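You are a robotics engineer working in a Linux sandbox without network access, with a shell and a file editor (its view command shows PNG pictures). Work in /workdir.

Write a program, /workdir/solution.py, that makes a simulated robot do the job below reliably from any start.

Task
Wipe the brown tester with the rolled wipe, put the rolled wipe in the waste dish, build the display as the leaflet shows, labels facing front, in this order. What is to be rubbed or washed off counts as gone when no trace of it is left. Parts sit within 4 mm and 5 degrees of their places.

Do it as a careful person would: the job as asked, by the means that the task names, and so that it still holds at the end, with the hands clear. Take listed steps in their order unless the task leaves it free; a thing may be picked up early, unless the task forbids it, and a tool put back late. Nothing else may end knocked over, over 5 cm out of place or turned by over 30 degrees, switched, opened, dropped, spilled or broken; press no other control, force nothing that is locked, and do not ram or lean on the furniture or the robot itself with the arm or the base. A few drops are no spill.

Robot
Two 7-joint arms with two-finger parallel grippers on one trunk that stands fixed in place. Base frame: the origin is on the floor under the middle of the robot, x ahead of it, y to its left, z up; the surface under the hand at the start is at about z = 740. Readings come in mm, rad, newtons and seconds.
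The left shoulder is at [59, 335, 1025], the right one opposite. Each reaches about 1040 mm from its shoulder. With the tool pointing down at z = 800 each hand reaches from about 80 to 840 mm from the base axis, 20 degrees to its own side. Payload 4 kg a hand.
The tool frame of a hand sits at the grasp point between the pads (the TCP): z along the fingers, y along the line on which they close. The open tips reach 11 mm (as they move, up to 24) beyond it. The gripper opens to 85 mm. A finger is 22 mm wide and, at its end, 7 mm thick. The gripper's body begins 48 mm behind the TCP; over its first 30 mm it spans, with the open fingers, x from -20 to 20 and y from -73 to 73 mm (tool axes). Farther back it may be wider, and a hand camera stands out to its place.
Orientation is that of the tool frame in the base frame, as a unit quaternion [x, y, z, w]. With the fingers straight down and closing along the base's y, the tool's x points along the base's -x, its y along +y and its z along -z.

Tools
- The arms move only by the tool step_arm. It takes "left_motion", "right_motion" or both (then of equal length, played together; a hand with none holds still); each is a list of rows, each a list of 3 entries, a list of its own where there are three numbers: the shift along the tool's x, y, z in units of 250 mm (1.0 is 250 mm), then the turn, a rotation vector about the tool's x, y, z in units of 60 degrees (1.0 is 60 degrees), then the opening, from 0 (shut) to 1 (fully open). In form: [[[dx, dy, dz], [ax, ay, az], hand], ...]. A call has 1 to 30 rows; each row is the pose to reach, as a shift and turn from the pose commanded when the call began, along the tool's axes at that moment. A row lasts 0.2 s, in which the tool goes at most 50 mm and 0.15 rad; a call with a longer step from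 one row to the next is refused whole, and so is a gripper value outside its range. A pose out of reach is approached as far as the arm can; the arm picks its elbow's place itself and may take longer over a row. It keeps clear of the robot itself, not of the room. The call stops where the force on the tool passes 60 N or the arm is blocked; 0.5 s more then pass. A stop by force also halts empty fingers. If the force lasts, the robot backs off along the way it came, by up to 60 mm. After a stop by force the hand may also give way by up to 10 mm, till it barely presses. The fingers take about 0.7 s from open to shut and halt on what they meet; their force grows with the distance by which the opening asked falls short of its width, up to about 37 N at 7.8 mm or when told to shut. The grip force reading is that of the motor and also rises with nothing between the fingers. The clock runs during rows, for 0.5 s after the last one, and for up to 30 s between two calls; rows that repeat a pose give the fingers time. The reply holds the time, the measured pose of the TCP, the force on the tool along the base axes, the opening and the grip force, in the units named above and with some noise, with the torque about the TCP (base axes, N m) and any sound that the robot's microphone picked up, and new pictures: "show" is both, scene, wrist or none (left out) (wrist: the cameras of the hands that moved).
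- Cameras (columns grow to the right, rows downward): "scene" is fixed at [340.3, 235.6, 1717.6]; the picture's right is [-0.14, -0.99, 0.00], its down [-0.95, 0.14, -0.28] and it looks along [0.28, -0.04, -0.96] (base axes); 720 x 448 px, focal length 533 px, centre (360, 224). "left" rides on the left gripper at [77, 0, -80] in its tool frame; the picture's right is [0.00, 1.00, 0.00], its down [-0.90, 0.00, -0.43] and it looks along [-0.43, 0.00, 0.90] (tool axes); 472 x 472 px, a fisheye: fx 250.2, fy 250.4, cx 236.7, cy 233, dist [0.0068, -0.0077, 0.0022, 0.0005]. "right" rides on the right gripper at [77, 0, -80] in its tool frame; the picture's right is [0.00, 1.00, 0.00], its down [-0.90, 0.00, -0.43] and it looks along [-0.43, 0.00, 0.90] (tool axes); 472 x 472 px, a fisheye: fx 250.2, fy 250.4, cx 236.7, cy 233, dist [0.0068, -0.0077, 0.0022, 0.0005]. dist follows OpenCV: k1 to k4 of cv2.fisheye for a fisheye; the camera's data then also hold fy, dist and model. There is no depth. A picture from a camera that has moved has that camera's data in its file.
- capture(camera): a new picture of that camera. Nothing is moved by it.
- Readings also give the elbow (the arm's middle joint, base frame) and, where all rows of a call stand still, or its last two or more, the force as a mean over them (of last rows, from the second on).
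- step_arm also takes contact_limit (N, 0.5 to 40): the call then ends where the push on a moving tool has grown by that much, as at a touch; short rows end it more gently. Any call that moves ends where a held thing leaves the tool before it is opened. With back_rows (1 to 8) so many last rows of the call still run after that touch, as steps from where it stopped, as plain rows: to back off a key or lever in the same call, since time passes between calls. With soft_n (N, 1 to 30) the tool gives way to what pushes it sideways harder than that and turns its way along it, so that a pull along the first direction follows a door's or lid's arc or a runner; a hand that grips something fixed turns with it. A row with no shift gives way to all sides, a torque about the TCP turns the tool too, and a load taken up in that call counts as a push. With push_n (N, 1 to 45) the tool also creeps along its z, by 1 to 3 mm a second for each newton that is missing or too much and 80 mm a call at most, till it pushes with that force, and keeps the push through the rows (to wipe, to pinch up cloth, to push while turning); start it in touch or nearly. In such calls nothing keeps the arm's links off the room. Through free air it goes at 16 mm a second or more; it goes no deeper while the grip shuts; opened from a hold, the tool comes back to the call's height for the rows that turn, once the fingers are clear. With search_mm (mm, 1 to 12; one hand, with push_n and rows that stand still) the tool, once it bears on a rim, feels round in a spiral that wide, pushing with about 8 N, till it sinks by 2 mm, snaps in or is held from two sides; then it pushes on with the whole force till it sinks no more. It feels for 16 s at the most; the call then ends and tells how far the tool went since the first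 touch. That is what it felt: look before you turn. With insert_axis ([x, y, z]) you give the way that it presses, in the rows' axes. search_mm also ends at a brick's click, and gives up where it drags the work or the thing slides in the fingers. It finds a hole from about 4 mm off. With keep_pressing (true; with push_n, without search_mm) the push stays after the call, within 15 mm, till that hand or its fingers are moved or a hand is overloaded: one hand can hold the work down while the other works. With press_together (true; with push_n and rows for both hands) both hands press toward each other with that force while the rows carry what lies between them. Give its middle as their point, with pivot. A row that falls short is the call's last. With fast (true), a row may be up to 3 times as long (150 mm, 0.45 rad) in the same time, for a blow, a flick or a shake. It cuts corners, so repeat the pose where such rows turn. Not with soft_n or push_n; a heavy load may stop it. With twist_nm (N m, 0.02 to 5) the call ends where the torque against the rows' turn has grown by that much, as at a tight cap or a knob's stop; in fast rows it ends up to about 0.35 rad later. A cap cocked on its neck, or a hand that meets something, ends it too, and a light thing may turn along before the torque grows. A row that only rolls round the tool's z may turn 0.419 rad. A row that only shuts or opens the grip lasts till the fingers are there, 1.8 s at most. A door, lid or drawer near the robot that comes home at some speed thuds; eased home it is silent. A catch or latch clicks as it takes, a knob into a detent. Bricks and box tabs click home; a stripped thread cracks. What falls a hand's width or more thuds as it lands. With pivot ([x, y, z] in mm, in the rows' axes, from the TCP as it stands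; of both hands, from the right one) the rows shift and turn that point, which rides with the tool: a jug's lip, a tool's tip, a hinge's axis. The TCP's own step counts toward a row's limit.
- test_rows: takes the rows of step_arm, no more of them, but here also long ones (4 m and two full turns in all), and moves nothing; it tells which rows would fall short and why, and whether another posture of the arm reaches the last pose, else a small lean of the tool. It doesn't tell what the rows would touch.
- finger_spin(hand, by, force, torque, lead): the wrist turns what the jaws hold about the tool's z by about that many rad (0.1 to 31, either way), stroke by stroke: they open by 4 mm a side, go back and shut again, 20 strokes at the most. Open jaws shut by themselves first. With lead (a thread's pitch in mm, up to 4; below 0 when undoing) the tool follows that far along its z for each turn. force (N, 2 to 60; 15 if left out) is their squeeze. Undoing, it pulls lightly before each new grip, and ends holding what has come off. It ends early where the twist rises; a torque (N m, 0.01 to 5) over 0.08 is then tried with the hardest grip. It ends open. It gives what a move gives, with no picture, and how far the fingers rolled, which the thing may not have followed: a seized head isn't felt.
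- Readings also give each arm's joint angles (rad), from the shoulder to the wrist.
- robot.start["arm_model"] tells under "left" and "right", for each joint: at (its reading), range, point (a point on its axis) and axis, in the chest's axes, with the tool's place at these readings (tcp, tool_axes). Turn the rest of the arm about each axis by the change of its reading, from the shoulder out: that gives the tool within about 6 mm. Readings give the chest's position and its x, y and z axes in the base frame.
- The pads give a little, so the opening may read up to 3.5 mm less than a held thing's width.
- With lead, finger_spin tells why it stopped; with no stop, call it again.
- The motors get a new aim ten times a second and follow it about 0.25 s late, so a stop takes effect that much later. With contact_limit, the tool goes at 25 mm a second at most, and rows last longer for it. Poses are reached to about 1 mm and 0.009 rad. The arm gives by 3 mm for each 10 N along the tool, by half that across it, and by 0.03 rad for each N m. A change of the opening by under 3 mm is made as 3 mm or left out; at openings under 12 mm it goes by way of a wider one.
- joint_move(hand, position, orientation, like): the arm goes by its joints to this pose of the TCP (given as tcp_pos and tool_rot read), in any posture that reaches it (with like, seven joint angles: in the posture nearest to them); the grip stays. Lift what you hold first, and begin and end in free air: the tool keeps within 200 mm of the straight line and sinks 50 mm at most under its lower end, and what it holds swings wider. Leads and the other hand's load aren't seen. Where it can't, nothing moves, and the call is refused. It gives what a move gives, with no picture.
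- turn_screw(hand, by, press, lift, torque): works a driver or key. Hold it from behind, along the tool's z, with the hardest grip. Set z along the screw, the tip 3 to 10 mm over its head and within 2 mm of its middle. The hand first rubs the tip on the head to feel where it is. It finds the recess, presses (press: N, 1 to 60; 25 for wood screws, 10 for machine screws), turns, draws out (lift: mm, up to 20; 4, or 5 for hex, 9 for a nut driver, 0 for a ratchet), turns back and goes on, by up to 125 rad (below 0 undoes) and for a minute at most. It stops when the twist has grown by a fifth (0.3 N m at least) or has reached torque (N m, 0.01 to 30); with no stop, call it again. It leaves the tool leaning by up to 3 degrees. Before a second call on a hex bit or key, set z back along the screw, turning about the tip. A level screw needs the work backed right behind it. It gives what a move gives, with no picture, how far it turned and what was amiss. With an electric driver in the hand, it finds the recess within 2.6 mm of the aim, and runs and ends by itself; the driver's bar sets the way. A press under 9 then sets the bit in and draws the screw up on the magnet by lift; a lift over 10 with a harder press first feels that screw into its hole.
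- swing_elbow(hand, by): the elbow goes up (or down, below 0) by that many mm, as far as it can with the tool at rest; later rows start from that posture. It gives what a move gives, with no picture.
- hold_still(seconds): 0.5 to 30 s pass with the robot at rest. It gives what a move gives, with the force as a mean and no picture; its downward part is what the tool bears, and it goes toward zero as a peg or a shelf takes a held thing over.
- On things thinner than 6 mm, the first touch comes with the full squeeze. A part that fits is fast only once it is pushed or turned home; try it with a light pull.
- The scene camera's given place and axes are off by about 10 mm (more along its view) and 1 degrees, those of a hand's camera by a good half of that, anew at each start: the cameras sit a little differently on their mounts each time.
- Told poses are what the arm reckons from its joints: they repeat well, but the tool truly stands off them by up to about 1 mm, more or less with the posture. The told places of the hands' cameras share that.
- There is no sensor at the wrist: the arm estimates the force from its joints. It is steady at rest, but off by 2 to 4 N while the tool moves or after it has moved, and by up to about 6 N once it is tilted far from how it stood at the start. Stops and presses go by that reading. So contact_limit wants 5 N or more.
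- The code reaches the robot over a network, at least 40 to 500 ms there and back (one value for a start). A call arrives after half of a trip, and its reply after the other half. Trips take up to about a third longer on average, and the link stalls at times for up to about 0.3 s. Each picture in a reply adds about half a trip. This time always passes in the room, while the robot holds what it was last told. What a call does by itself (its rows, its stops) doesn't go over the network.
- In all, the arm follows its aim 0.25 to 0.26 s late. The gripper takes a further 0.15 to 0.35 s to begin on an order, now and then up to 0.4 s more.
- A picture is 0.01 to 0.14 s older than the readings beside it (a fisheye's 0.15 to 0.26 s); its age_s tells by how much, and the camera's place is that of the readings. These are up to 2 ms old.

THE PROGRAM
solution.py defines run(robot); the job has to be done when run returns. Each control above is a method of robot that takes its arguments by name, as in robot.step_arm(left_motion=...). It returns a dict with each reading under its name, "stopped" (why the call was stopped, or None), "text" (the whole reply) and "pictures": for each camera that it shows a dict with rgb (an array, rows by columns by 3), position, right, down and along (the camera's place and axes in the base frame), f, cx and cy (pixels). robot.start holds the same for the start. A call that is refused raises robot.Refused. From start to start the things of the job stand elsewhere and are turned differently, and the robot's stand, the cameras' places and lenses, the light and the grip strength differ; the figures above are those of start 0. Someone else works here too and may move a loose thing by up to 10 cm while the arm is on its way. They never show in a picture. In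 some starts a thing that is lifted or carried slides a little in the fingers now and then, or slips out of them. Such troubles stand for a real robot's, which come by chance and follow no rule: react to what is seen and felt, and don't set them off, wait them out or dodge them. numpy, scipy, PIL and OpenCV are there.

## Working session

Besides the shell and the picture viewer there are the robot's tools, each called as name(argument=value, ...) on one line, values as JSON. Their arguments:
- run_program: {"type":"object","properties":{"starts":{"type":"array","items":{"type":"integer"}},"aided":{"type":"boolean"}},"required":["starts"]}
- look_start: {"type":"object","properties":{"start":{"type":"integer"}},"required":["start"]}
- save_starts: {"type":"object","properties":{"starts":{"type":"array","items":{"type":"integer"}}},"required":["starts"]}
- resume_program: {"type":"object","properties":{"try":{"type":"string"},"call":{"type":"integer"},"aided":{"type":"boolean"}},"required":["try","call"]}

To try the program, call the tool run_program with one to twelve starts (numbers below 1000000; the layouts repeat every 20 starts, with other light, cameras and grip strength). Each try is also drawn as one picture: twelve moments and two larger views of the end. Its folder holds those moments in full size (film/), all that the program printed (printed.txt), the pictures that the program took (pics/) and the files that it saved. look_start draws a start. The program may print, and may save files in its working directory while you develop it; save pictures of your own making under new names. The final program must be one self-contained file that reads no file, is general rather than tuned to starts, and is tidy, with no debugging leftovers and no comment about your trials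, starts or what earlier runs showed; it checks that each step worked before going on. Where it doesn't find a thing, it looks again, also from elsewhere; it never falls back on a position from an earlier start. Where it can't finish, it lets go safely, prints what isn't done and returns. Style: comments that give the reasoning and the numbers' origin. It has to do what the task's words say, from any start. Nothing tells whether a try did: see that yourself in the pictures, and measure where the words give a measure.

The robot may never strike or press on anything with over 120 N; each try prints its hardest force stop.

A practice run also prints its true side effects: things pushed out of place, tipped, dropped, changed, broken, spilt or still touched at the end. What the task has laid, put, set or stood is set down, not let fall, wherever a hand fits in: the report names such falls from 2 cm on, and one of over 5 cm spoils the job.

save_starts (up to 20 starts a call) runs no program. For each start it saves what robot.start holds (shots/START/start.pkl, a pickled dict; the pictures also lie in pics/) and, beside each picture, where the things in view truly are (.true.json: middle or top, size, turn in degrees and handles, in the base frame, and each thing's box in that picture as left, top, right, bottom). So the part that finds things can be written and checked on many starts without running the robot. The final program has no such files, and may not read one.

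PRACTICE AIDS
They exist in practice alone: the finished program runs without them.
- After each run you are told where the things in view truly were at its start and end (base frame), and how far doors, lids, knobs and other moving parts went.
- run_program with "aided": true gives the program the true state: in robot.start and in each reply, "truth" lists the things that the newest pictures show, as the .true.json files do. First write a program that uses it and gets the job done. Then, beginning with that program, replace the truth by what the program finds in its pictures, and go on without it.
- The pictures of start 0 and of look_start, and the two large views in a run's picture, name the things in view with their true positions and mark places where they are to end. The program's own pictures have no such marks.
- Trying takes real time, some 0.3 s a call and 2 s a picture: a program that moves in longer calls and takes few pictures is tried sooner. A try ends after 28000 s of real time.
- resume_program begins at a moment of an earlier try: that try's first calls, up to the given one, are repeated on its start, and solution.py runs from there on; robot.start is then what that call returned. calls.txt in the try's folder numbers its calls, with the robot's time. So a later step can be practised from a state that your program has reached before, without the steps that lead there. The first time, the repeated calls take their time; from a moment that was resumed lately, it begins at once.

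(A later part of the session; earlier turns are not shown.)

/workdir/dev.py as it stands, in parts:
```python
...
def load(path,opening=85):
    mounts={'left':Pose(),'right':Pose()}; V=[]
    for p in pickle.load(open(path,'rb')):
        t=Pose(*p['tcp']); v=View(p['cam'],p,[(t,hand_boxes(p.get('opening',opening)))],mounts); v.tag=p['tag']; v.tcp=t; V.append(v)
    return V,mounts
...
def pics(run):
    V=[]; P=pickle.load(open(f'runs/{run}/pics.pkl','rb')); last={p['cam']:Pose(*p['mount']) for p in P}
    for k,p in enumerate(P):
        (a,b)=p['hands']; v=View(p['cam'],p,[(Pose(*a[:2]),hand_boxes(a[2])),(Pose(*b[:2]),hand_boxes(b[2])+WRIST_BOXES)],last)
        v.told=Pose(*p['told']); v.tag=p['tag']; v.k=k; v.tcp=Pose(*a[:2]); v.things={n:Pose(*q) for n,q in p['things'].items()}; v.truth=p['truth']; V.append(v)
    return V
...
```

```bash
cd /workdir && cat src/z_debug.py; cat src/e_finder.py
```

```text
# ---- development only ----
import pickle, sys, traceback
_LOG, _PICS, _S = open("log.txt", "w"), [], {"t": 0, "n": 0, "truth": {}, "job": None, "snd": set()}
np.set_printoptions(precision=1, suppress=True, linewidth=200)
def _log(*a): print("%6.1f #%d" % (_S["t"], _S["n"]), *a, file=_LOG, flush=True)
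def _stack(): return [f.name for f in traceback.extract_stack()[:-2] if "solution" in f.filename and not f.name.startswith("_") and f.name != "run"]
def _pp(p): return "(%.1f %.1f %.1f y%.1f t%.1f)" % (*p.p, p.yaw, p.tilt)
def _d(a, b): return a.offset(b) * np.array([1, 1, 1, 57.3, 57.3, 57.3])
_call0 = Mover.call
def _call(self, control, **k):
    _S["job"] = self; _S["n"] += 1
    try: r = _call0(self, control, **k)
    except Dropped as e:
        _log("DROPPED", e.thing.name, "/".join(_stack()[-4:]), [a.pose.p for a in self.arms]); raise
    except self.robot.Refused as e:
        _S["n"] -= 1; _log("REFUSED", control, e); raise
    _S["t"] = r["time"]
    odd = [l for l in r["text"].split("\n") if not l.startswith(("time", "left_", "right_", "chest", "left joints", "right joints", "picture", "truth")) and l.strip()]
    if "show" not in k:
        hs = [a for a in self.arms if f"{a.name}_motion" in k or k.get("hand") == a.name]
        _log(" ", "/".join(_stack()[-3:-1]), control if control != "step_arm" else "", {q: v for q, v in k.items() if "motion" not in q and control == "step_arm"} or "",
             *["%s%d %s o%.1f F%s q%s" % (a.name[0].upper(), len(k.get(f"{a.name}_motion", [])), a.pose.p, a.gap, a.force, a.joints) for a in hs], " | ".join(o[:260] for o in odd))
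    tr = r.get("truth"); tr = tr.get("things", []) if isinstance(tr, dict) else tr or []
    _S["last_truth"] = tr
    for t in tr:
        if "centre" in t and "lid" not in t["name"] and "board" not in t["name"] and "cheek" not in t["name"]:
            old = _S["truth"].get(t["name"]); _S["truth"][t["name"]] = t
            if old and np.linalg.norm(np.subtract(old["centre"], t["centre"])) > 2.5 or old and abs(wrap(old.get("yaw", 0) - t.get("yaw", 0))) > 4:
                _log("    TRUTH", t["name"], old["centre"], old.get("yaw"), "->", t["centre"], t.get("yaw"), "tilt", t.get("tilt"))
    return r
Mover.call = _call
_snap0 = Finder.snap
def _snap(self, arm):
    v = _snap0(self, arm); st = _stack()
    _PICS.append(dict(v.lens, cam=arm.name, tag="/".join(st), t=_S["t"], n=_S["n"], told=(v.told.p, v.told.R), mount=(self.mounts[arm.name].p, self.mounts[arm.name].R),
                      hands=[(a.pose.p, a.pose.R, float(a.gap)) for a in (arm, self.other(arm))], things={n: (t.pose.p, t.pose.R) for n, t in self.things.items()}, truth=_S["last_truth"]))
    v.k = len(_PICS) - 1; _log("  pic", v.k, arm.name); return v
Finder.snap = _snap
_fit0 = Fit.__init__
def _fit(self, shape, guess, views, *a, **k):
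    _fit0(self, shape, guess, views, *a, **k); st = _stack()
    if st[-1] not in ("calibrate", "<listcomp>", "<genexpr>", "seek") and st[-1] != "gauge" and (st[-1] != "confirmed" or self.support > .36):
        nm = [n for n, v in globals().items() if v is shape]
        _log("  FIT", "/".join(st[-2:]), nm[0] if nm else "?", [v.k for v in views], "sup %.2f n %d" % (self.support, self.count), _pp(self.pose), "d", _d(guess, self.pose))
Fit.__init__ = _fit
def _sup(s, a, v, r):
    f = Fit.__new__(Fit); _fit0(f, a.load.shape, r, v, (.1,) * 6, s.solids(skip=[a.load]), (1,)); return f.support
def _trace(cls, name, show):
    f = getattr(cls, name)
    def _g(self, *a, **k):
        try: r = f(self, *a, **k)
        except Exception as e:
            _log("EXC in", name, type(e).__name__, e); raise
        s = show(self, r, *a, **k)
        if s: _log(name.upper(), s)
        return r
    setattr(cls, name, _g)
_trace(Finder, "survey", lambda s, r: "bias %s " % s.right.bias + " ".join(n + _pp(t.pose) for n, t in s.things.items()))
_trace(Finder, "seek", lambda s, r, *a, **k: " ".join(_pp(t.pose) for t in r) or "nothing")
_trace(Finder, "find_again", lambda s, r, t: t.name + _pp(t.pose))
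_trace(Finder, "read_label", lambda s, r, t, v: "%s %.2f yaw %.0f" % (t.name, t.facing, t.pose.yaw))
_trace(Builder, "plan", lambda s, r, t, g, *a, **k: "%s %s tilt %.0f width %.0f -> %s" % (t.name, r[0].name, 180 - r[1].pose.tilt, r[1].width, _pp(r[2].pose) if r[2] else "hand-over %s" % r[1].pose.p))
_trace(Builder, "gauge", lambda s, r, a, v: _PICS[v[0].k].update(fit=(r.p, r.R)) or "%s pic %d sup %.2f slide %s" % (a.load.name, v[0].k, _sup(s, a, v, r), _d(a.grip.pose, r.inverse() * a.pose)))
_trace(Builder, "is_seated", lambda s, r, t, *_: "INSPECT %s %s off %s" % (t.name, r, _d(s.things["base"].pose * SEATS[t.name].pose, t.pose)))
_trace(Builder, "install", lambda s, r, n, *a: n + " done")
_trace(Wiper, "touch", lambda s, r, *a: "depth %.1f" % r)
for _n in ("lid_is_clean", "side_is_clean", "dish_is_filled"): _trace(Wiper, _n, lambda s, r, *a: "CHECK %s" % r)
_trace(Finder, "relocate", lambda s, r, t, v, reach, *a: "%s %s %s %s" % (t.name, reach, r, _pp(t.pose)))
_trace(Wiper, "stand_at_station", lambda s, r: _pp(s.station.upright))
_trace(Builder, "hand_over", lambda s, r, g, *a: "%s to %s at %s" % (s.other(g).load.name, s.other(g).name, s.other(g).grip.pose.p))
for _n in ("unwind", "drag", "wipe_lid", "wipe_sides", "discard_wipe", "put_aside", "review", "recover"): _trace(Wiper, _n, lambda *a, **k: "done")
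_run0 = run
def run(robot):
    try: _run0(robot)
    except Exception:
        traceback.print_exc(file=_LOG); print(traceback.format_exc()[-90:])
    finally:
        _log("END"); pickle.dump(_PICS, open("pics.pkl", "wb"))


# ---------------------------------------------------------------------------
# Finding the things and keeping track of them.
# ---------------------------------------------------------------------------

FOUND = 0.42  # over several pictures a shape has a support of 0.5 and more on its thing, 0.2 to 0.4 elsewhere
STANDING, SLOTTED, LYING = (3, 3, 0.3, 0.1, 0.1, 6), (3, 3, 0.3, 3, 0.1, 3), (4, 5, 4, 4, 5, 6)  # spreads, see Fit
# A tester's colour as the log ratio of body to cap, which no light, camera or dust changes by more than 0.3.
TINTS = {TALL: {"pink": (-0.28, -0.95, -0.76), "teal": (-1.21, -0.53, -0.54), "orange": (-0.07, -0.5, -1.07)},
         SHORT: {"brown": (-0.72, -1, -1.32), "grey": (0.27, 0.22, 0.11)}}
PAPER_LABELS = {"orange": 89, "brown": 78}  # the heights of their upper edges; the other labels are printed on
# Where the holders and the dish are on the parts' board, as seen from the header.
BOARD = {"first cheek": (CHEEK, -45, -49.5), "second cheek": (CHEEK, 45, -97), "rail": (RAIL, 0, -144.5),
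         "dish": (DISH, 30, -198.5)}
# Each label has a patch that differs between front and back (a barcode, a fruit, beans): colour
# channel, heights, angles, heights of a plain band, and the log ratio above which it is the back.
MARKS = {"pink": (1, (74, 78, 82), (-21, -17, 17, 21), (91, 94), 0.45),
         "teal": (0, (79, 81, 83), (-21, -17, 17, 21), (91, 94), 0.45),
         "orange": (2, (55, 58, 61), (-6, 0, 6), (44, 46), -0.35),
         "grey": (1, (66, 68, 70), (-19, -15, 15, 19), (78, 82), 0.33),
         "brown": (2, (38, 40, 42), (-18, 0, 18), (52, 55), -0.16)}


class Finder(Mover):
    """Looks with the hand cameras: the right one serves the tray, the left one the parts' board."""

    def __init__(self, robot):
        super().__init__(robot)
        self.mounts = {arm.name: Pose() for arm in self.arms}
        self.homes = []  # where the testers stood at first

    def snap(self, arm):
        """A picture is up to 0.26 s old, so it is taken after a row at rest."""
        picture = self.call("step_arm", show="wrist", **arm.motion([np.zeros(6)]))["pictures"][arm.name]
        view = View(arm.name, picture, [(arm.pose, hand_boxes(arm.gap)), *self.other(arm).solids()], self.mounts)
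        view.told += arm.bias
        return view

    def look(self, arm, thing, points, bearing, elevation, distance):
        """A picture of some points of a thing, from as near to the given side as the arm gets."""
        middle, solids = points.mean(0), self.solids(arm, [thing, arm.load])
        # The picture is free from 30 degrees before the tool's z (10 with a load) to 25 behind it.
        centre, width = ((8, 0), (8, 25)) if arm.load else ((-8, 0), (18, 25))
        poses, costs = [], []
        for swing, rise in itertools.product((0, 20, -20, 45, -45), (0, 12, 25)):
            back = turn(Z, bearing + swing) @ turn(Y, -elevation - rise) @ X
            eye = middle + distance * back
            loss = (swing / 40) ** 2 + (rise / 20) ** 2 + 4 * (1 - in_sight(eye, points, solids).mean())
            for share, yaw in itertools.product((0, 0.4, 0.7, 1), range(0, 360, 30)):
                R = turn(unit(np.cross(Z, back)), (90 - elevation - rise) * share) @ turn(Z, yaw) @ DOWN
                pose = arm.within_reach(Pose(eye - R @ CAMERA_AT, R))
                ray = pose.local(middle) - CAMERA_AT
                off = (np.degrees(np.arctan2(ray[:2], ray[2])) - centre) / width
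                poses.append(pose)
                costs.append(loss + off @ off + np.linalg.norm(arm.aim.offset(pose)[3:]) / 4)
        costs = np.array(costs) + 5 * arm.strain(poses)
        free = (k for k in np.argsort(costs) if costs[k] < 9 and self.gaps(arm, [poses[k]])[0] > 25)
        for k in itertools.islice(free, 8):
            with contextlib.suppress(NoWay):
                self.travel(arm, poses[k])
                return self.snap(arm)
        raise NoWay(arm, middle)

    def look_around(self, arm, thing, point):
        """Up to three pictures of the surroundings of a point."""
        views = []
        for swing, elevation in ((-65, 55), (0, 65), (65, 55)):
            with contextlib.suppress(NoWay):
                views.append(self.look(arm, thing, point[None], azimuth(-arm.outward(point)) + swing, elevation, 290))
        return views or self.sweep(arm)

    def sweep(self, arm):
        """Six pictures of the arm's own half of the table, from over 100 mm above everything."""
        views, middle = [], 135 + 295 * arm.side
        self.park(self.other(arm))
        for x, y, camera_turn, lean in ((520, 190, 90, 0), (570, 20, 80, 5), (540, -160, 90, 10),
                                        (600, -30, 0, 5), (560, -100, -80, 10), (450, 40, -90, 20)):
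            point = np.array([x, middle + y * arm.side, 1000.0])
            self.travel(arm, arm.within_reach(Pose(point, arm.leaning(point, camera_turn * arm.side, lean))))
            views.append(self.snap(arm))
        return views

    def calibrated_sweep(self, arm, base=None):
        """A sweep, and pictures of the base with the hand turned three ways to calibrate the camera."""
        for _ in range(3):
            views = self.sweep(arm)
            if base is None:
                base = search(BASE, views, (640, 100, TABLE), (150, 300), np.arange(-178, 0, 4), 1, cell=3)[0][0]
            for camera_turn in (-100, 0, 100):
                R = arm.leaning(base.p, camera_turn * arm.side, 20)
                self.travel(arm, arm.within_reach(Pose(base.p - R @ (CAMERA_AT + (-55, 0, 295)), R)))
                views.append(self.snap(arm))
            mount, base, sightings = calibrate(views, base)
            if sightings >= 3:
                self.mounts[arm.name] = mount
                return views, base
            base = None
        raise Trouble("the display's base was not found")

    def confirmed(self, shape, views, guesses, skip=(), least=FOUND):
        """Those guesses that fit the pictures and are not inside a known thing, best first."""
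        solids, (low, high) = [(Pose(), ROOM[1:]), *self.solids(skip=skip)], shape.boxes[0]
        core = [(Pose((low + high) / 2 * FLAT + (high[2] - 10) * Z), [box(1, 1, 1)])]
        fits = []
        for guess in guesses:
            spread = LYING if guess.tilt > 1 else SLOTTED if isinstance(shape, Plate) else STANDING
            fits.append((Fit(shape, guess, views, spread, solids), spread))
        chosen = []
        for fit, spread in sorted(fits, key=lambda entry: -entry[0].support):
            if fit.support > least and fit.count > 40 and clearance([fit.pose], core, solids)[0] > 4:
                chosen.append(Thing(None, shape, fit.pose, spread, views))
                solids.append((fit.pose, shape.boxes))
        return chosen

    def guesses(self, shape, views, centre, reach, keep, skip=()):
        radius = np.linalg.norm(shape.level_edges()[0][:, :2], axis=1).max()
        yaws = np.arange(-180, 180 if shape is CHEEK else 0, np.clip(250 / radius, 2, 15))
        return [pose for pose, _ in search(shape, views, centre, reach, yaws, keep, self.solids(skip=skip))]

    def seek(self, shape, views, centre, reach, keep):
        return self.confirmed(shape, views, self.guesses(shape, views, centre, reach, keep))

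    def ring_colour(self, tester, depths, skip=()):
        """A tester's mean colour at some depths under its top."""
        heights, solids = tester.shape.height - np.array(depths), self.solids(skip=skip)
        colours, weights = zip(*(skin_colour(tester.shape, tester.pose, view, heights, range(0, 360, 20), solids)
                                 for view in tester.views))
        return np.average(colours, 0, np.add(weights, 1e-9)) + 1

    def is_called(self, candidate, name, skip=()):
        """Upright testers of one shape are told apart by their colour."""
        if candidate.shape not in TINTS:
            return True
        seen = np.log(self.ring_colour(candidate, (40, 34), skip) / self.ring_colour(candidate, (4, 2), skip))
        misses = {key: np.linalg.norm(seen - tint) for key, tint in TINTS[candidate.shape].items()}
        return misses[name] == min(misses.values()) < 0.9

    def enter(self, name, candidates):
        thing = next((each for each in candidates if not each.name and self.is_called(each, name)), None)
        if not thing:
            raise Trouble(f"the {name} was not found")
        if thing.shape in TINTS:
            cap = self.ring_colour(thing, (4, 2))
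            thing.colours = cap * np.exp(TINTS[thing.shape][name]), cap
        elif isinstance(thing.shape, Plate):
            points, solids = thing.pose.at(thing.shape.face), self.solids()
            seen = [view.colours(view.project(points))[view.sees(points, solids)] for view in thing.views]
            thing.colours = np.median(np.concatenate(seen), 0) + 1
        thing.name, self.things[name] = name, thing

    def find_tray_things(self, views):
        centre, reach = (650, self.things["base"].pose.p[1] - 290, TRAY), (190, 260)
        for shape, names in TINTS.items():
            candidates = self.seek(shape, views, centre, reach, 8)
            for name in names:
                self.enter(name, candidates)
        self.enter("wipe", self.seek(WIPE, views, centre, reach, 6))

    def find_board_things(self, views):
        """The parts are packed with their print toward the robot."""
        self.enter("header", self.seek(HEADER, views, (650, self.things["base"].pose.p[1] + 310, TRAY), (190, 260), 3))
        header = self.things["header"].pose
        for name, (shape, x, y) in BOARD.items():
            place = standing(*header.p, header.yaw) * standing(x, y, 0, 0)
            guesses = [place * standing(0, dy, 0, yaw) for dy in (0, 3, -3) for yaw in (0, 180)[:1 + (shape is CHEEK)]]
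            self.enter(name, self.confirmed(shape, views, guesses) or self.seek(shape, views, place.p, (110, 110), 25))

    def survey(self):
        """Calibrates both cameras and finds everything."""
        self.things = {}
        self.room = [*ROOM, box((460, 900), 1000, (0, 900))]  # nothing on the table is taller than 160 mm
        for arm in self.arms:
            with contextlib.suppress(NoWay):
                self.park(arm)
        right_views, right_base = self.calibrated_sweep(self.right)
        left_views, base = self.calibrated_sweep(self.left, right_base)
        # The arms reckon up to 3 mm apart; the left one's frame is made the common one.
        shift = base.p - right_base.p
        self.right.bias += shift
        self.right.aim += shift
        self.right.pose += shift
        for view in right_views:
            view.told += shift
        self.things["base"] = Thing("base", BASE, base, STANDING)
        for arm, views, find in ((self.left, left_views, self.find_board_things),
                                 (self.right, right_views, self.find_tray_things)):
            known = dict(self.things)
            try:
                find(views)
            except Trouble:
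                self.things = known
                find(self.sweep(arm) + self.look_around(arm, None, np.array([650, base.p[1] + 300 * arm.side, 800])))
        self.room = ROOM
        self.homes = [self.things[name].pose.p for name in POCKETS]

    def refit(self, thing, views, spread=None):
        """Whether new pictures show the thing about where it is thought to be; its pose is refined."""
        spread, solids = spread or thing.spread, self.solids(skip=[thing])
        fit = Fit(thing.shape, thing.pose, views, spread, solids)
        if fit.support < thing.least_support or fit.count < 20:
            return False
        if thing.views and np.linalg.norm(fit.pose.p - thing.pose.p) < 4:
            views = thing.views[-9:] + views
            fit = Fit(thing.shape, thing.pose, views, spread, solids, (2, 1.5, 1, 1))
        thing.pose, thing.views = fit.pose, views
        return True

    def nearest_arm(self, thing):
        """The arm to look with: an empty one, if there is one."""
        return min(self.arms, key=lambda arm: (bool(arm.load), -arm.side * (thing.pose.p[1] - 60)))

    def relocate(self, thing, views, reach, skip):
        """Searches the pictures for a thing near its last place: upright, in a seat of the display, or fallen over."""
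        (x, y, _), shape, least = thing.pose.p, thing.shape, FOUND
        base = self.things["base"].pose
        guesses = [base * seat.pose for name, seat in SEATS.items() if self.things[name].shape is shape]
        for level in (TRAY, TABLE):
            guesses += self.guesses(shape, views, (x, y, level), (reach, reach), 8, skip)
        if isinstance(shape, Oval):
            guesses += fallen_bottle(shape, thing.colours, PAPER_LABELS.get(thing.name, 0), views, (x, y), reach)
        elif isinstance(shape, Plate):
            known = [(each.pose, each.shape) for each in self.things.values() if each not in skip]
            guesses += fallen_plate(shape, thing.colours, known, views, (x, y), reach + 20)
            # Turned freely, a plate gets up to 0.57 on the base's edges; so much counts only once all was searched.
            least = 0.68 - reach / 2000
        for found in self.confirmed(shape, views, guesses, skip, least):
            if found.has_fallen or self.is_called(found, thing.name, skip):
                if shape in (HEADER, RAIL):
                    found.pose = self.face_forward(thing, found, skip)
                thing.pose, thing.spread, thing.views, thing.facing = found.pose, found.spread, views, 0
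                return True
        return False

    def face_forward(self, sign, found, skip):
        """A sign's outline fits four ways. Its long axis keeps its way in a fall, and its print tells the rest."""
        pose, middle = found.pose, found.pose.at(sign.shape.boxes[0].mean(0))
        if pose.R[:, 0] @ sign.pose.R[:, 0] < 0:
            pose = pose.turned(turn(pose.R[:, 2], 180))
        lying = 40 < pose.tilt < 140
        if print_evidence(sign.shape, pose, found.views, self.solids(skip=skip)) < 0 if lying else pose.tilt > 90:
            pose = pose.turned(turn(pose.R[:, 0], 180), middle)
        return pose

    def find_again(self, thing):
        """Looks for a thing that is not where it was, first nearby, then farther out.

        In falling it may have upset testers near it, so those are looked at too.
        """
        arm = self.nearest_arm(thing)
        self.park(self.other(arm))
        arm.opening = arm.opening if arm.load else 85
        views = self.look_around(arm, thing, thing.pose.p * FLAT + (TRAY + 50) * Z)
        near = [each for each in map(self.things.get, POCKETS) if each not in (thing, self.left.load, self.right.load)
                and np.linalg.norm(each.pose.p - thing.pose.p) < 200]
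        missing = []
        for each in [thing, *near]:
            fit = Fit(each.shape, each.pose, views, each.spread, self.solids(skip=[thing, each]))
            if fit.support < FOUND and (each is thing or fit.count > 60) or each is thing and thing.has_fallen:
                missing.append(each)
            elif each is thing:
                thing.pose, thing.views = fit.pose, views
                thing.least_support *= 0.8  # a false alarm: in this light its edges are faint
        for reach in (115, 200, 330):
            for each in list(missing):
                if self.relocate(each, views, reach, missing):
                    missing.remove(each)
            if thing not in missing:
                return
            views = views + self.sweep(arm if reach < 200 else self.other(arm))
        raise Trouble(f"the {thing.name} can't be found")

    def read_label(self, thing, views):
        """Adds the pictures' evidence on which side is the front, and turns the pose to match."""
        channel, heights, angles, plain, limit = MARKS[thing.name]
        for view, side in itertools.product(views, (1, -1)):
            (mark, a), (band, b) = (skin_colour(thing.shape, thing.pose, view, rows, np.add(angles, -90 * side),
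                                                self.solids(skip=[thing])) for rows in (heights, plain))
            if min(a, b) > 0.2:
                thing.facing += side * min(a, b) * np.clip((limit - np.log(mark[channel] / band[channel])) / 0.2, -1, 1)
        if thing.facing < 0:
            thing.pose, thing.facing = thing.pose.turned(turn(Z, 180)), -thing.facing

    def settle_label(self, thing):
        """Looks at the tester's wide sides until it is clear which one bears the label."""
        arm = self.nearest_arm(thing)
        for elevation in (35, 50, 25):
            for side in sorted((1, -1), key=lambda side: -side * thing.pose.R[0, 1]):
                if thing.facing > 0.6:
                    return
                _, heights, angles, plain, _ = MARKS[thing.name]
                patch = thing.shape.surface(np.array([*heights, *plain])[:, None], np.add(angles, -90 * side))
                with contextlib.suppress(NoWay):
                    self.park(self.other(arm))
                    view = self.look(arm, thing, thing.pose.at(patch.reshape(-1, 3)),
                                     azimuth(-side * thing.pose.R[:, 1]), elevation, 200)
                    if not self.refit(thing, [view]):
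                        raise Moved(thing)
                    self.read_label(thing, [view])
```

```bash
cd /workdir && ./sh.sh 038_start108 209 270 200 "FIT anchored" | cut -c1-200 | grep -v "FIT two_views\|<listcomp>" | head -90; grep -n "class Seat" -A32 src/b_shapes.py
```

```text
#209 FIT carry/refit CHEEK [49, 50] sup 0.76 n 311 (624.5 -87.9 749.4 y-0.0 t0.1) d [-0.7 0.1 0. 0.1 0.1 -0. ]
#209 IS_SEATED INSPECT first cheek True off [0.2 0.5 0.1 0.1 0.1 -0. ]
#209 INSTALL first cheek done
#209 PLAN second cheek left tilt 0 width 6 -> (624.3 127.6 749.3 y0.0 t0.0)
#210 park/travel R19 [449.7 -520.1 1009.7] o74.3 F[1.3 -1. 1.2] q[-1.1 0.5 -1. 1.6 0.4 1.3 -1.4] 
#211 grasp/travel L18 [634.7 254.7 911.1] o16.0 F[0.8 -0.2 0.8] q[-0.3 1. -1. 1.2 0.8 1.4 0.9] 
#212 FIT sighted/refit CHEEK [51] sup 0.56 n 188 (633.3 282.1 747.9 y-85.7 t0.1) d [-0. -0.1 -0. 0.1 -0. 0. ]
#213 grasp/move cl12 L5 [634.7 254.5 850.8] o16.0 F[0.2 -1.3 0.9] q[-0.3 1. -1. 1.2 0.9 1.3 0.8] 
#214 FIT sighted/refit CHEEK [52] sup 0.66 n 162 (633.3 282.0 748.0 y-85.8 t0.2) d [0. -0. 0. 0.1 0. -0.1]
#215 settle/move L2 [634.8 254.4 851.1] o16.0 F[0.3 -1.3 0.8] q[-0.3 1. -1. 1.2 0.9 1.3 0.8] 
#216 settle/move L2 [634.7 254.5 851.2] o16.0 F[0.4 -0.8 0.5] q[-0.3 1. -1. 1.3 0.9 1.3 0.8] 
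#217 settle/move L2 [634.8 254.5 852.3] o16.0 F[0.6 -0.2 -0.4] q[-0.3 1. -1. 1.3 0.9 1.3 0.8] 
#218 grasp/set_opening L1 [634.9 254.1 851.5] o6.0 F[1.8 -0.4 0. ] q[-0.3 1. -1. 1.3 0.9 1.3 0.8] 
#219 pick/move L5 [634.4 253.5 897.3] o6.0 F[-0.7 2.4 -0.6] q[-0.3 1. -1. 1.2 0.8 1.4 0.9] 
#220 place/travel L15 [651.7 126.9 893.5] o6.0 F[0.1 1.6 0.8] q[0.1 1. -0.7 1. 0.6 1.4 -0.6] 
#221 look/travel R26 [632.1 23.8 1009.4] o74.3 F[-1.5 -1.1 -0.8] q[-0.3 1. -1.1 1.2 -0. 0.9 -1.9] 
#223 GAUGE second cheek pic 53 sup 0.68 slide [1.8 -0.6 1.1 0.1 0.1 0. ]
#224 settle/move L4 [652.9 128. 867.8] o6.0 F[-0.5 1.8 -1.3] q[0.1 1. -0.7 1. 0.6 1.3 -0.6] 
#225 settle/move L2 [654.2 127.8 868.2] o6.0 F[-1.5 2.1 -1.1] q[0.1 1. -0.7 1. 0.6 1.3 -0.6] 
#226 place/move cl8 L5 [654.1 127.9 851.9] o6.0 F[-0.2 1.6 -0.2] q[0.1 1. -0.7 1. 0.6 1.3 -0.7] TOUCH5
#227 release/set_opening L1 [654.2 127.9 851.9] o16.0 F[0.1 1.6 -0.3] q[0.1 1. -0.7 1. 0.6 1.3 -0.7] 
#228 release/lift L5 [654.4 128.1 912.5] o16.0 F[-1.1 1.9 0.3] q[0.1 1. -0.7 0.9 0.6 1.4 -0.6] 
#229 look/travel R8 [635.1 24.4 936.9] o74.3 F[0.1 -1.8 1. ] q[-0.1 1. -0.9 1.1 0.1 0.9 -2. ] 
#231 FIT carry/refit CHEEK [55, 56] sup 0.70 n 311 (624.4 127.5 749.3 y-0.0 t0.1) d [-0.3 0.3 0.4 0.1 0.3 -0.1]
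#231 IS_SEATED INSPECT second cheek True off [0.1 -0.1 -0. 0.1 0.1 -0. ]
#231 INSTALL second cheek done
#231 PLAN header left tilt 12 width 4 -> (676.3 19.6 838.5 y-90.0 t0.0)
#232 park/travel R27 [449.6 -519.8 1010.1] o74.3 F[-0.3 -1.9 2.7] q[-1. 0.5 -0.9 1.6 0.4 1.3 -1.4] 
#233 grasp/travel L18 [711.8 360.3 904.5] o12.7 F[0.6 -0.6 1.2] q[-0.5 1.1 -1.1 1. 0.8 1.3 1.2] 
#234 FIT sighted/refit HEADER [57] sup 0.84 n 109 (726.7 334.0 747.8 y-85.7 t3.3) d [0. -1.7 0. -2.2 -0. 0.1]
#235 grasp/move cl12 L5 [719.4 361.1 844.5] o12.7 F[1.6 -1.5 0.9] q[-0.5 1.2 -1.1 0.9 0.8 1.3 1.2] 
#236 FIT sighted/refit HEADER [58] sup 0.81 n 65 (726.5 333.9 747.8 y-85.7 t3.2) d [0. -0.2 0. -0.1 -0. -0. ]
#237 settle/move L2 [719.3 360.9 845. ] o12.7 F[1.7 -1.4 0.9] q[-0.5 1.2 -1.1 0.9 0.8 1.3 1.2] 
#238 grasp/set_opening L1 [719.5 360.9 845. ] o4.1 F[2.4 -1.3 0.9] q[-0.5 1.2 -1.1 0.9 0.8 1.3 1.2] 
#239 pick/move L5 [716.9 360.5 890. ] o4.1 F[0.2 -0.6 -0.2] q[-0.5 1.1 -1.1 0.9 0.7 1.4 1.3] 
#239 TRUTH header card [724.0, 334.0, 805.0] -86.0 -> [722.0, 336.0, 830.0] -86.0 tilt 3
#240 place/travel L21 [676.6 46.9 981.9] o4.1 F[1.1 -0.4 -0.8] q[0.1 1.1 -1.1 0.6 0.7 1.6 0.9] 
#240 TRUTH header card [722.0, 336.0, 830.0] -86.0 -> [677.0, 22.0, 922.0] -90.0 tilt 0
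#241 look/travel R27 [486.3 -256.7 1036.1] o74.3 F[-1.7 -2. 0.2] q[-1.2 0.5 -1.8 2.1 0.9 0.7 0.3] 
#242 look/travel R26 [522.7 6.3 1063.2] o74.3 F[-0.3 -1.7 0.3] q[0.1 0.5 -1.1 2.2 2.1 1. 1.5] 
#243 look/travel R3 [523.6 16.2 1063.8] o74.3 F[-1.3 -3.8 0.8] q[0.1 0.5 -1. 2.2 2.1 1. 1.6] 
#245 GAUGE header pic 59 sup 0.72 slide [6.9 -1. -18.4 -0.1 0. -0. ]
#246 settle/move L2 [677.3 44.5 986.2] o4.1 F[-0.2 1.2 -1.3] q[0.1 1.1 -1.1 0.5 0.7 1.6 0.9] 
#246 TRUTH header card [677.0, 22.0, 922.0] -90.0 -> [677.0, 20.0, 926.0] -90.0 tilt 0
#247 settle/move L2 [677.3 44.4 986.7] o4.1 F[-0.2 1.2 -1.3] q[0.1 1.1 -1.1 0.5 0.7 1.6 0.9] 
#248 place/move cl8 L4 [677.5 44. 969.8] o4.1 F[-0.9 0.7 0. ] q[0.1 1.1 -1. 0.6 0.7 1.6 0.9] 
#248 TRUTH header card [677.0, 19.0, 927.0] -90.0 -> [678.0, 19.0, 910.0] -90.0 tilt 0
#249 settle/move L2 [677.5 44.1 969.5] o4.1 F[-0.8 0.7 0. ] q[0.1 1.1 -1. 0.6 0.7 1.6 0.9] 
#250 place/move cl8 L4 [677. 43.7 961.3] o4.1 F[0.4 -0.6 1.9] q[0.1 1.1 -1. 0.6 0.7 1.6 0.9] TOUCH3
#250 TRUTH header card [678.0, 19.0, 910.0] -90.0 -> [677.0, 20.0, 901.0] -90.0 tilt 2
#251 look/travel R5 [522.8 16.4 1023.9] o74.3 F[0.7 -2.7 0.2] q[0.2 0.6 -1. 2.2 2.2 1.2 1.5] 
#253 GAUGE header pic 61 sup 0.74 slide [6.2 -1.3 -18.2 -0.9 1.7 -0.2]
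#254 place/move L5 [677.4 44.1 994.9] o4.1 F[1.1 -1.1 -1.7] q[0.2 1.1 -1. 0.5 0.7 1.7 1. ] 
#254 TRUTH header card [677.0, 21.0, 901.0] -90.0 -> [677.0, 20.0, 935.0] -90.0 tilt 2
#255 place/travel L4 [678.3 45.3 1000.9] o4.1 F[-0.7 1.3 0.8] q[0.2 1.1 -1. 0.5 0.7 1.7 1. ] 
#255 TRUTH header card [677.0, 20.0, 935.0] -90.0 -> [677.0, 20.0, 941.0] -90.0 tilt 1
#256 look/travel R5 [523.8 17. 1064.1] o74.3 F[-1.5 -1.5 0. ] q[0.2 0.5 -1. 2.2 2.1 1. 1.6] 
#258 GAUGE header pic 63 sup 0.83 slide [6.5 -1.2 -18.7 -1.2 1.7 -0.3]
#259 settle/move L3 [678.2 45.4 986. ] o4.1 F[-1.4 2.1 0.4] q[0.1 1.1 -1. 0.5 0.7 1.6 1. ] 
#259 TRUTH header card [677.0, 20.0, 942.0] -90.0 -> [677.0, 19.0, 927.0] -90.0 tilt 1
#260 settle/move L2 [677.8 45.1 986.8] o4.1 F[0.2 1.8 0.5] q[0.1 1.1 -1. 0.5 0.7 1.6 1. ] 
#261 place/move cl8 L4 [678.2 44.2 972.8] o4.1 F[1.6 0.3 3.8] q[0.1 1.1 -1. 0.6 0.7 1.6 1. ] 
#261 TRUTH header card [676.0, 19.0, 927.0] -90.0 -> [677.0, 15.0, 915.0] -90.0 tilt 5
#262 settle/move L2 [678.2 44.2 972.8] o4.1 F[1.6 0.4 3.6] q[0.1 1.1 -1. 0.6 0.7 1.6 1. ] 
#263 settle/move L2 [677.1 44.4 971.7] o4.1 F[2.1 -0.5 3.7] q[0.1 1.1 -1. 0.6 0.7 1.6 1. ] 
#264 settle/move L2 [678.1 44.8 971.6] o4.1 F[2.4 -0.8 6.3] q[0.1 1.1 -1. 0.6 0.7 1.6 1. ] 
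#265 place/move cl8 L4 [678.1 44. 970.6] o4.1 F[0. 1.4 1.8] q[0.1 1.1 -1. 0.5 0.7 1.6 1. ] TOUCH2
#266 look/travel R5 [523.7 17.2 1031.9] o74.3 F[-1.1 -2. 0.2] q[0.2 0.6 -1. 2.2 2.2 1.1 1.5] 
#268 GAUGE header pic 65 sup 0.83 slide [7.6 -1.1 -18.1 -1.2 -3.3 -0.3]
#269 place/move L4 [677.9 44.9 992.5] o4.1 F[0.4 -0.9 0.4] q[0.2 1.1 -1. 0.5 0.7 1.7 1. ] 
#269 TRUTH header card [676.0, 17.0, 914.0] -90.0 -> [676.0, 17.0, 935.0] -90.0 tilt 4
#270 place/travel L4 [676.6 44.6 1002.3] o4.1 F[-0.3 1. -0.4] q[0.3 1.1 -0.9 0.3 0.7 1.8 1. ] 
#270 TRUTH header card [676.0, 17.0, 935.0] -90.0 -> [675.0, 21.0, 943.0] -90.0 tilt 2
164:class Seat:
165-    """Where a thing is to stand.
166-
167-    `rims` are the heights over that place at which it can catch on the way in,
168-    and `hover` is where it is held while its place in the fingers is measured.
169-    """
170-
171-    def __init__(self, pose, rims=(0,), hover=(0, 0, 20)):
172-        self.pose, self.rims, self.hover = pose, rims, np.array(hover)
173-
174-    def on(self, frame):
175-        return Seat(frame * self.pose, self.rims, frame.R @ self.hover)
176-
177-
178-# The leaflet's steps, in the base's axes. Header and rail first enter the cheeks' notches, and then
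179-# their own notches take the cheeks. Parts hover clear of what is built before them: the cheeks over
180-# the step, the back row before its neighbours, the front row over the rail.
181-SEATS = {"first cheek": Seat(standing(SLOT_X, 0, 9.3, 90), (12,), (0, 0, 40)),
182-         "second cheek": Seat(standing(-SLOT_X, 0, 9.3, 90), (12,), (0, 0, 40)),
183-         "header": Seat(standing(0, 52, 98.5, 0), (27, 10), (0, 0, 46)),
184-         "rail": Seat(standing(0, -52, 26, 0), (21, 8), (0, 0, 40)),
185-         **{name: Seat(standing(x, y, STEP - 7, 0), (7,), (0, -45, 24)) for name, (x, y) in POCKETS.items() if y > 0},
186-         **{name: Seat(standing(x, y, DECK - 7, 0), (7,), (0, 0, 48)) for name, (x, y) in POCKETS.items() if y < 0}}
```

View /workdir/runs/038_start108/film.png

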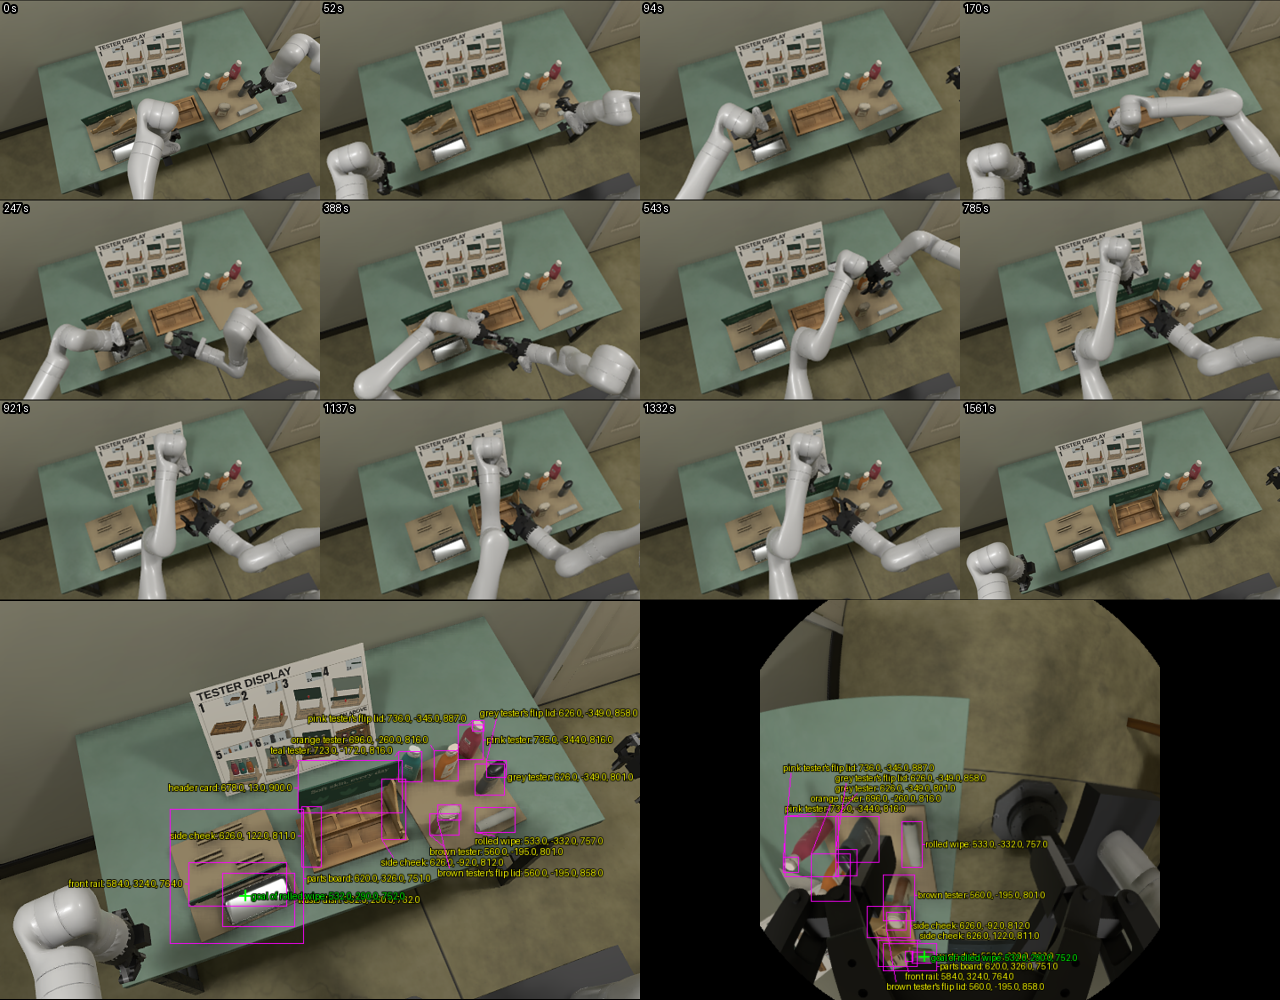

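```bash
cd /workdir && cat > t75.py <<'E'
import pickle,sys
P=pickle.load(open(f'runs/{sys.argv[1]}/pics.pkl','rb')); pat=sys.argv[2].split(','); a,b=int(sys.argv[3]),int(sys.argv[4]); last=None
for k,p in enumerate(P[a:b],a):
    s=[(t['name'][:8],t['centre'],t.get('yaw'),t.get('tilt')) for t in p['truth'] if any(q in t['name'] for q in pat) and 'lid' not in t['name'] and 'centre' in t]
    if s!=last: print(k,p['n'],p['cam'][0],' '.join('%s%s y%s t%s'%x for x in s).replace('.0',''))
    last=s
E
python3 t75.py 038_start108 cheek,header 55 80; sed -n 1,163p src/b_shapes.py
```

```text
55 230 r side che[625, -88, 812] y0 t0 side che[625, 128, 812] y0 t0 header c[724, 334, 805] y-86 t3
59 244 r side che[625, -88, 812] y0 t0 side che[625, 122, 811] y0 t6 header c[677, 22, 923] y-90 t0
60 245 l side che[625, -88, 812] y0 t0 side che[625, 122, 811] y0 t6 header c[677, 22, 922] y-90 t0
61 252 r side che[626, -87, 812] y0 t1 side che[625, 124, 811] y0 t4 header c[677, 21, 901] y-90 t2
63 257 r side che[626, -88, 811] y0 t0 side che[625, 124, 812] y0 t4 header c[677, 20, 942] y-90 t1
65 267 r side che[624, -92, 812] y0 t4 side che[624, 123, 812] y0 t5 header c[676, 17, 914] y-90 t4
67 272 r side che[624, -92, 812] y0 t4 side che[624, 124, 812] y0 t4 header c[675, 21, 943] y-90 t2
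69 283 r side che[624, -94, 811] y0 t6 side che[624, 123, 812] y0 t5 header c[676, 17, 905] y-90 t1
71 288 r side che[624, -94, 811] y0 t6 side che[624, 123, 811] y0 t5 header c[675, 20, 941] y-90 t2
73 296 r side che[624, -94, 811] y0 t6 side che[624, 122, 811] y0 t6 header c[676, 20, 905] y-90 t1
75 301 r side che[624, -94, 811] y0 t6 side che[624, 122, 811] y0 t6 header c[675, 20, 942] y-90 t1
77 310 r side che[624, -94, 811] y0 t6 side che[624, 122, 811] y0 t6 header c[677, 20, 905] y-90 t1
79 315 r side che[624, -94, 811] y0 t6 side che[624, 122, 811] y0 t6 header c[677, 20, 942] y-90 t1


# ---------------------------------------------------------------------------
# The shapes of the things, measured in calibrated pictures. Each has its
# origin under its middle, z up, its width along x and its front toward -y.
# ---------------------------------------------------------------------------

def along_loop(corners, spacing):
    """Points, tangents and outward normals along an anticlockwise polygon."""
    parts = []
    for a, b in zip(corners, np.roll(corners, -1, 0)):
        count = int(np.linalg.norm(b - a) / spacing + 0.4)
        tangent = unit(b - a)
        parts += [(a + (b - a) * (k + 0.5) / count, tangent, tangent[::-1] * (1, -1)) for k in range(count)]
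    return np.array(parts).transpose(1, 0, 2)


def rim(x, y, z, width, depth, corner=0, hole=False, spacing=5):
    """The straight sides of a level rectangle, less its rounded corners."""
    half = np.array([width, depth]) / 2
    points, tangents, outward = along_loop(half * [(-1, -1), (1, -1), (1, 1), (-1, 1)], spacing)
    straight = np.abs(points * tangents).sum(1) < np.abs(tangents) @ half - corner
    flat = np.stack([points + (x, y), tangents, -outward if hole else outward])[:, straight]
    edges = np.pad(flat, ((0, 0), (0, 0), (0, 1)))
    edges[0, :, 2] = z
    return edges


class Rims:
    """A thing that is known by the rims of its level faces."""

    def __init__(self, rims, boxes, shade, hiders=()):
        self.edges, self.boxes, self.shade, self.hiders = np.concatenate(rims, 1), boxes, shade, hiders

    def outline(self, eye):
        return self.edges

    def level_edges(self):
        return self.edges[0, ::2], self.edges[2, ::2]


class Plate:
    """A flat part, from its outline (x, z) and its thickness.

    A dark part (one with a `shade`) shows best by its silhouette. Bare wood has the
    colour of what lies behind it, and shows by the creases between its faces too.
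    """

    def __init__(self, corners, thickness, boxes, shade):
        self.thickness, self.boxes, self.shade, self.hiders = thickness, boxes, shade, ()
        self.edges = np.insert(along_loop(np.array(corners, float), 4), 1, 0, axis=2)
        # Points all over its face, at least 7 mm from the edge.
        grid = np.mgrid[-120:121:12, :1, 8:125:8].reshape(3, -1).T.astype(float)
        self.face = grid[[cv2.pointPolygonTest(np.float32(corners), (x, z), True) > 7 for x, _, z in grid]]

    def outline(self, eye):
        points, tangents, outward = self.edges
        parts = []
        for face in (Y, -Y):
            edge = points + face * self.thickness / 2
            wide, narrow = (eye - edge) @ face > 0, ((eye - edge) * outward).sum(1) > 0
            shows = wide | narrow if self.shade is None else wide != narrow
            parts.append(np.stack([edge, tangents, outward + face])[:, shows])
        return np.concatenate(parts, 1)

    def level_edges(self):
        top = self.edges[0, self.edges[2, :, 2] > 0.99]
        top = top[(top[:, 2, None] == top[:, 2]).sum(1) > 2][::2]  # not the floors of notches
        sides = np.repeat([Y, -Y], len(top), 0)
        return np.tile(top, (2, 1)) + sides * self.thickness / 2, sides


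class Oval:
    """A bottle: rows of height, half width and half depth of its oval sections."""

    def __init__(self, rows, squareness, boxes, shade=None):
        self.rows, self.power, self.boxes, self.shade, self.hiders = np.array(rows, float), squareness, boxes, shade, ()
        self.height = self.rows[-1, 0]
        levels = np.unique(np.r_[self.rows[:, 0], np.arange(2, self.height, 3)])
        self.skin = self.surface(levels[:, None], np.arange(0, 360, 7.5))
        around = np.roll(self.skin, -1, 1) - np.roll(self.skin, 1, 1)
        self.normals = unit(np.cross(around, np.gradient(self.skin, axis=0)))
        self.normals[0], self.normals[-1] = -Z, Z

    def halves(self, z):
        return [np.interp(z, self.rows[:, 0], self.rows[:, k]) for k in (1, 2)]

    def width(self, z, yaw):
        """At height z, between two fingers that close along y turned by yaw."""
        return 2 * (self.surface(z, np.arange(0, 360, 5)) @ turn(Z, yaw)[:, 1]).max()

    def surface(self, z, degrees):
        (a, b), c, s = self.halves(z), np.cos(np.radians(degrees)), np.sin(np.radians(degrees))
        radius = (np.abs(c) ** self.power + np.abs(s) ** self.power) ** (-1 / self.power)
        return np.stack(np.broadcast_arrays(a * radius * c, b * radius * s, z), -1)

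    def outline(self, eye):
        """The outline runs where the skin turns away from the eye."""
        facing = (unit(eye - self.skin) * self.normals).sum(-1)
        grid = np.concatenate([self.skin, self.normals, facing[..., None]], -1)
        pairs = np.concatenate([np.stack([grid, np.roll(grid, 1, 1)]).reshape(2, -1, 7),
                                np.stack([grid[:-1], grid[1:]]).reshape(2, -1, 7)], 1)
        a, b = pairs[:, pairs[0, :, 6] * pairs[1, :, 6] < 0]
        crossing = a + (b - a) * (a[:, 6] / (a[:, 6] - b[:, 6]))[:, None]
        points, normals = crossing[:, :3], crossing[:, 3:6]
        ahead = points[:, None] + unit(eye - points)[:, None] * np.arange(4, 130, 5)[:, None]
        width, depth = self.halves(ahead[..., 2])
        inside = np.abs(ahead[..., 0] / width) ** self.power + np.abs(ahead[..., 1] / depth) ** self.power < 0.9
        clear = ~(inside & (ahead[..., 2] > 0) & (ahead[..., 2] < self.height)).any(1)
        return np.stack([points, unit(np.cross(normals, eye - points)), normals])[:, clear]

    def level_edges(self):
        ring = self.surface(self.height - 4, np.arange(0, 360, 10))
        return ring, np.cross(np.roll(ring, -1, 0) - np.roll(ring, 1, 0), Z)


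def finger_length(opening):
    """How far the tips reach beyond the TCP; the fingers swing forward as they shut."""
    return 24 - 13 * (opening / 85) ** 2.5


def hand_boxes(opening):
    """The hand's bulk in tool axes."""
    g, tip = opening / 2, finger_length(opening)
    finger = [((g, g + 9), 11, (tip - 12, tip)), ((g, g + 15), 11, (tip - 38, tip - 12)),
              ((g, g + 18), 14, (tip - 45, tip - 33)), ((min(g, 8 + g / 2), g + 32), 20, (-48, tip - 42))]
    return ([box(x, sorted((s * y[0], s * y[1])), z) for y, x, z in finger for s in (1, -1)]
            + [box(20, 64 + g / 4, (-100, -48)), box(40, 42, (-150, -98))])


# Behind the palm: the wrist, the hand camera, the plug opposite to it, and the arm's own camera.
WRIST_BOXES = [box(46, 46, (-350, -150)), box((40, 101), 20, (-130, -79)), box((-58, -28), 20, (-123, -83)),
               box((40, 86), 45, (-182, -132))]

TABLE, TRAY = 740, 748  # the tray and the parts' board are 8 mm thick
DECK, STEP = 21, 46  # heights of the base's deck and of its back row's step
SLOT_X = 108
POCKETS = {"pink": (-64, 24), "teal": (0, 24), "orange": (64, 24), "brown": (-45, -24), "grey": (45, -24)}
RED, GREEN, BLUE = np.eye(3)

# The base's lit wood is redder than the table and than its own shaded hollows.
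BASE = Rims([rim(0, 0, DECK, 248, 144, 5), rim(0, 24, STEP, 196.2, 46, 5)]
            + [rim(s * SLOT_X, 0, DECK, 7.1, 126, 1, True, 4) for s in (1, -1)]
            + [rim(x, y, *((STEP, 55.6, 38.5) if y > 0 else (DECK, 64.2, 40.3)), 6, True)
               for x, y in POCKETS.values()],
            [box(124, 72, (0, DECK)), box(98, (1, 47), (0, STEP))], RED,
            hiders=[box(97.5, (1.5, 46.5), (0, STEP - 0.5))])

TALL = Oval([(0, 22, 14.2), (4, 24.1, 15.8), (20, 24.9, 16.3), (75, 25, 16), (88, 23.5, 15.8), (100, 20.3, 13.6),
             (110, 16.9, 11.7), (118, 15.4, 9.8), (134, 14.4, 9.6), (141, 14.1, 9.8), (144, 12.5, 8.5)], 2.75,
            [box(25, 16.5, (0, 100)), box(20, 13.5, (100, 116)), box(15, 11, (116, 144))])
SHORT = Oval([(0, 26.6, 15.6), (4, 28.5, 16.6), (20, 28.8, 16.9), (35, 27.7, 16.4), (50, 26.4, 15.3), (63, 25, 15.1),
              (75, 26.2, 15.5), (85, 27, 16.3), (100, 27.4, 15.4), (108, 25.9, 15.1), (113, 21.4, 13),
              (116, 11.6, 6.7)], 2.65, [box(29, 17, (0, 116))])
CHEEK = Plate([(-62, 0), (62, 0), (62, 125), (54.5, 125), (54.5, 99), (49.5, 99), (49.5, 125), (35, 125),
               (-30, 45), (-49.5, 45), (-49.5, 25), (-54.5, 25), (-54.5, 45), (-62, 45)], 6,
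              [box((-62, -30), 3, (0, 45)), box((-30, 2), 3, (0, 85)), box((2, 62), 3, (0, 125))], None)
HEADER = Plate([(-122, 0), (122, 0), (122, 115), (-122, 115)], 4, [box(122, 2, (0, 115))], -RED)
RAIL = Plate([(-122, 0), (122, 0), (122, 32), (-122, 32)], 4, [box(122, 2, (0, 32))], -RED)
DISH = Rims([rim(0, 0, 26.5, 159, 68.5, 12)], [box(80, 35, (0, 28))], None)
WIPE = Rims([rim(0, 0, 10, 105, 25, 0, spacing=3)], [box(53, 14, (-35, 20))], BLUE)  # lifted, its ends hang down
```

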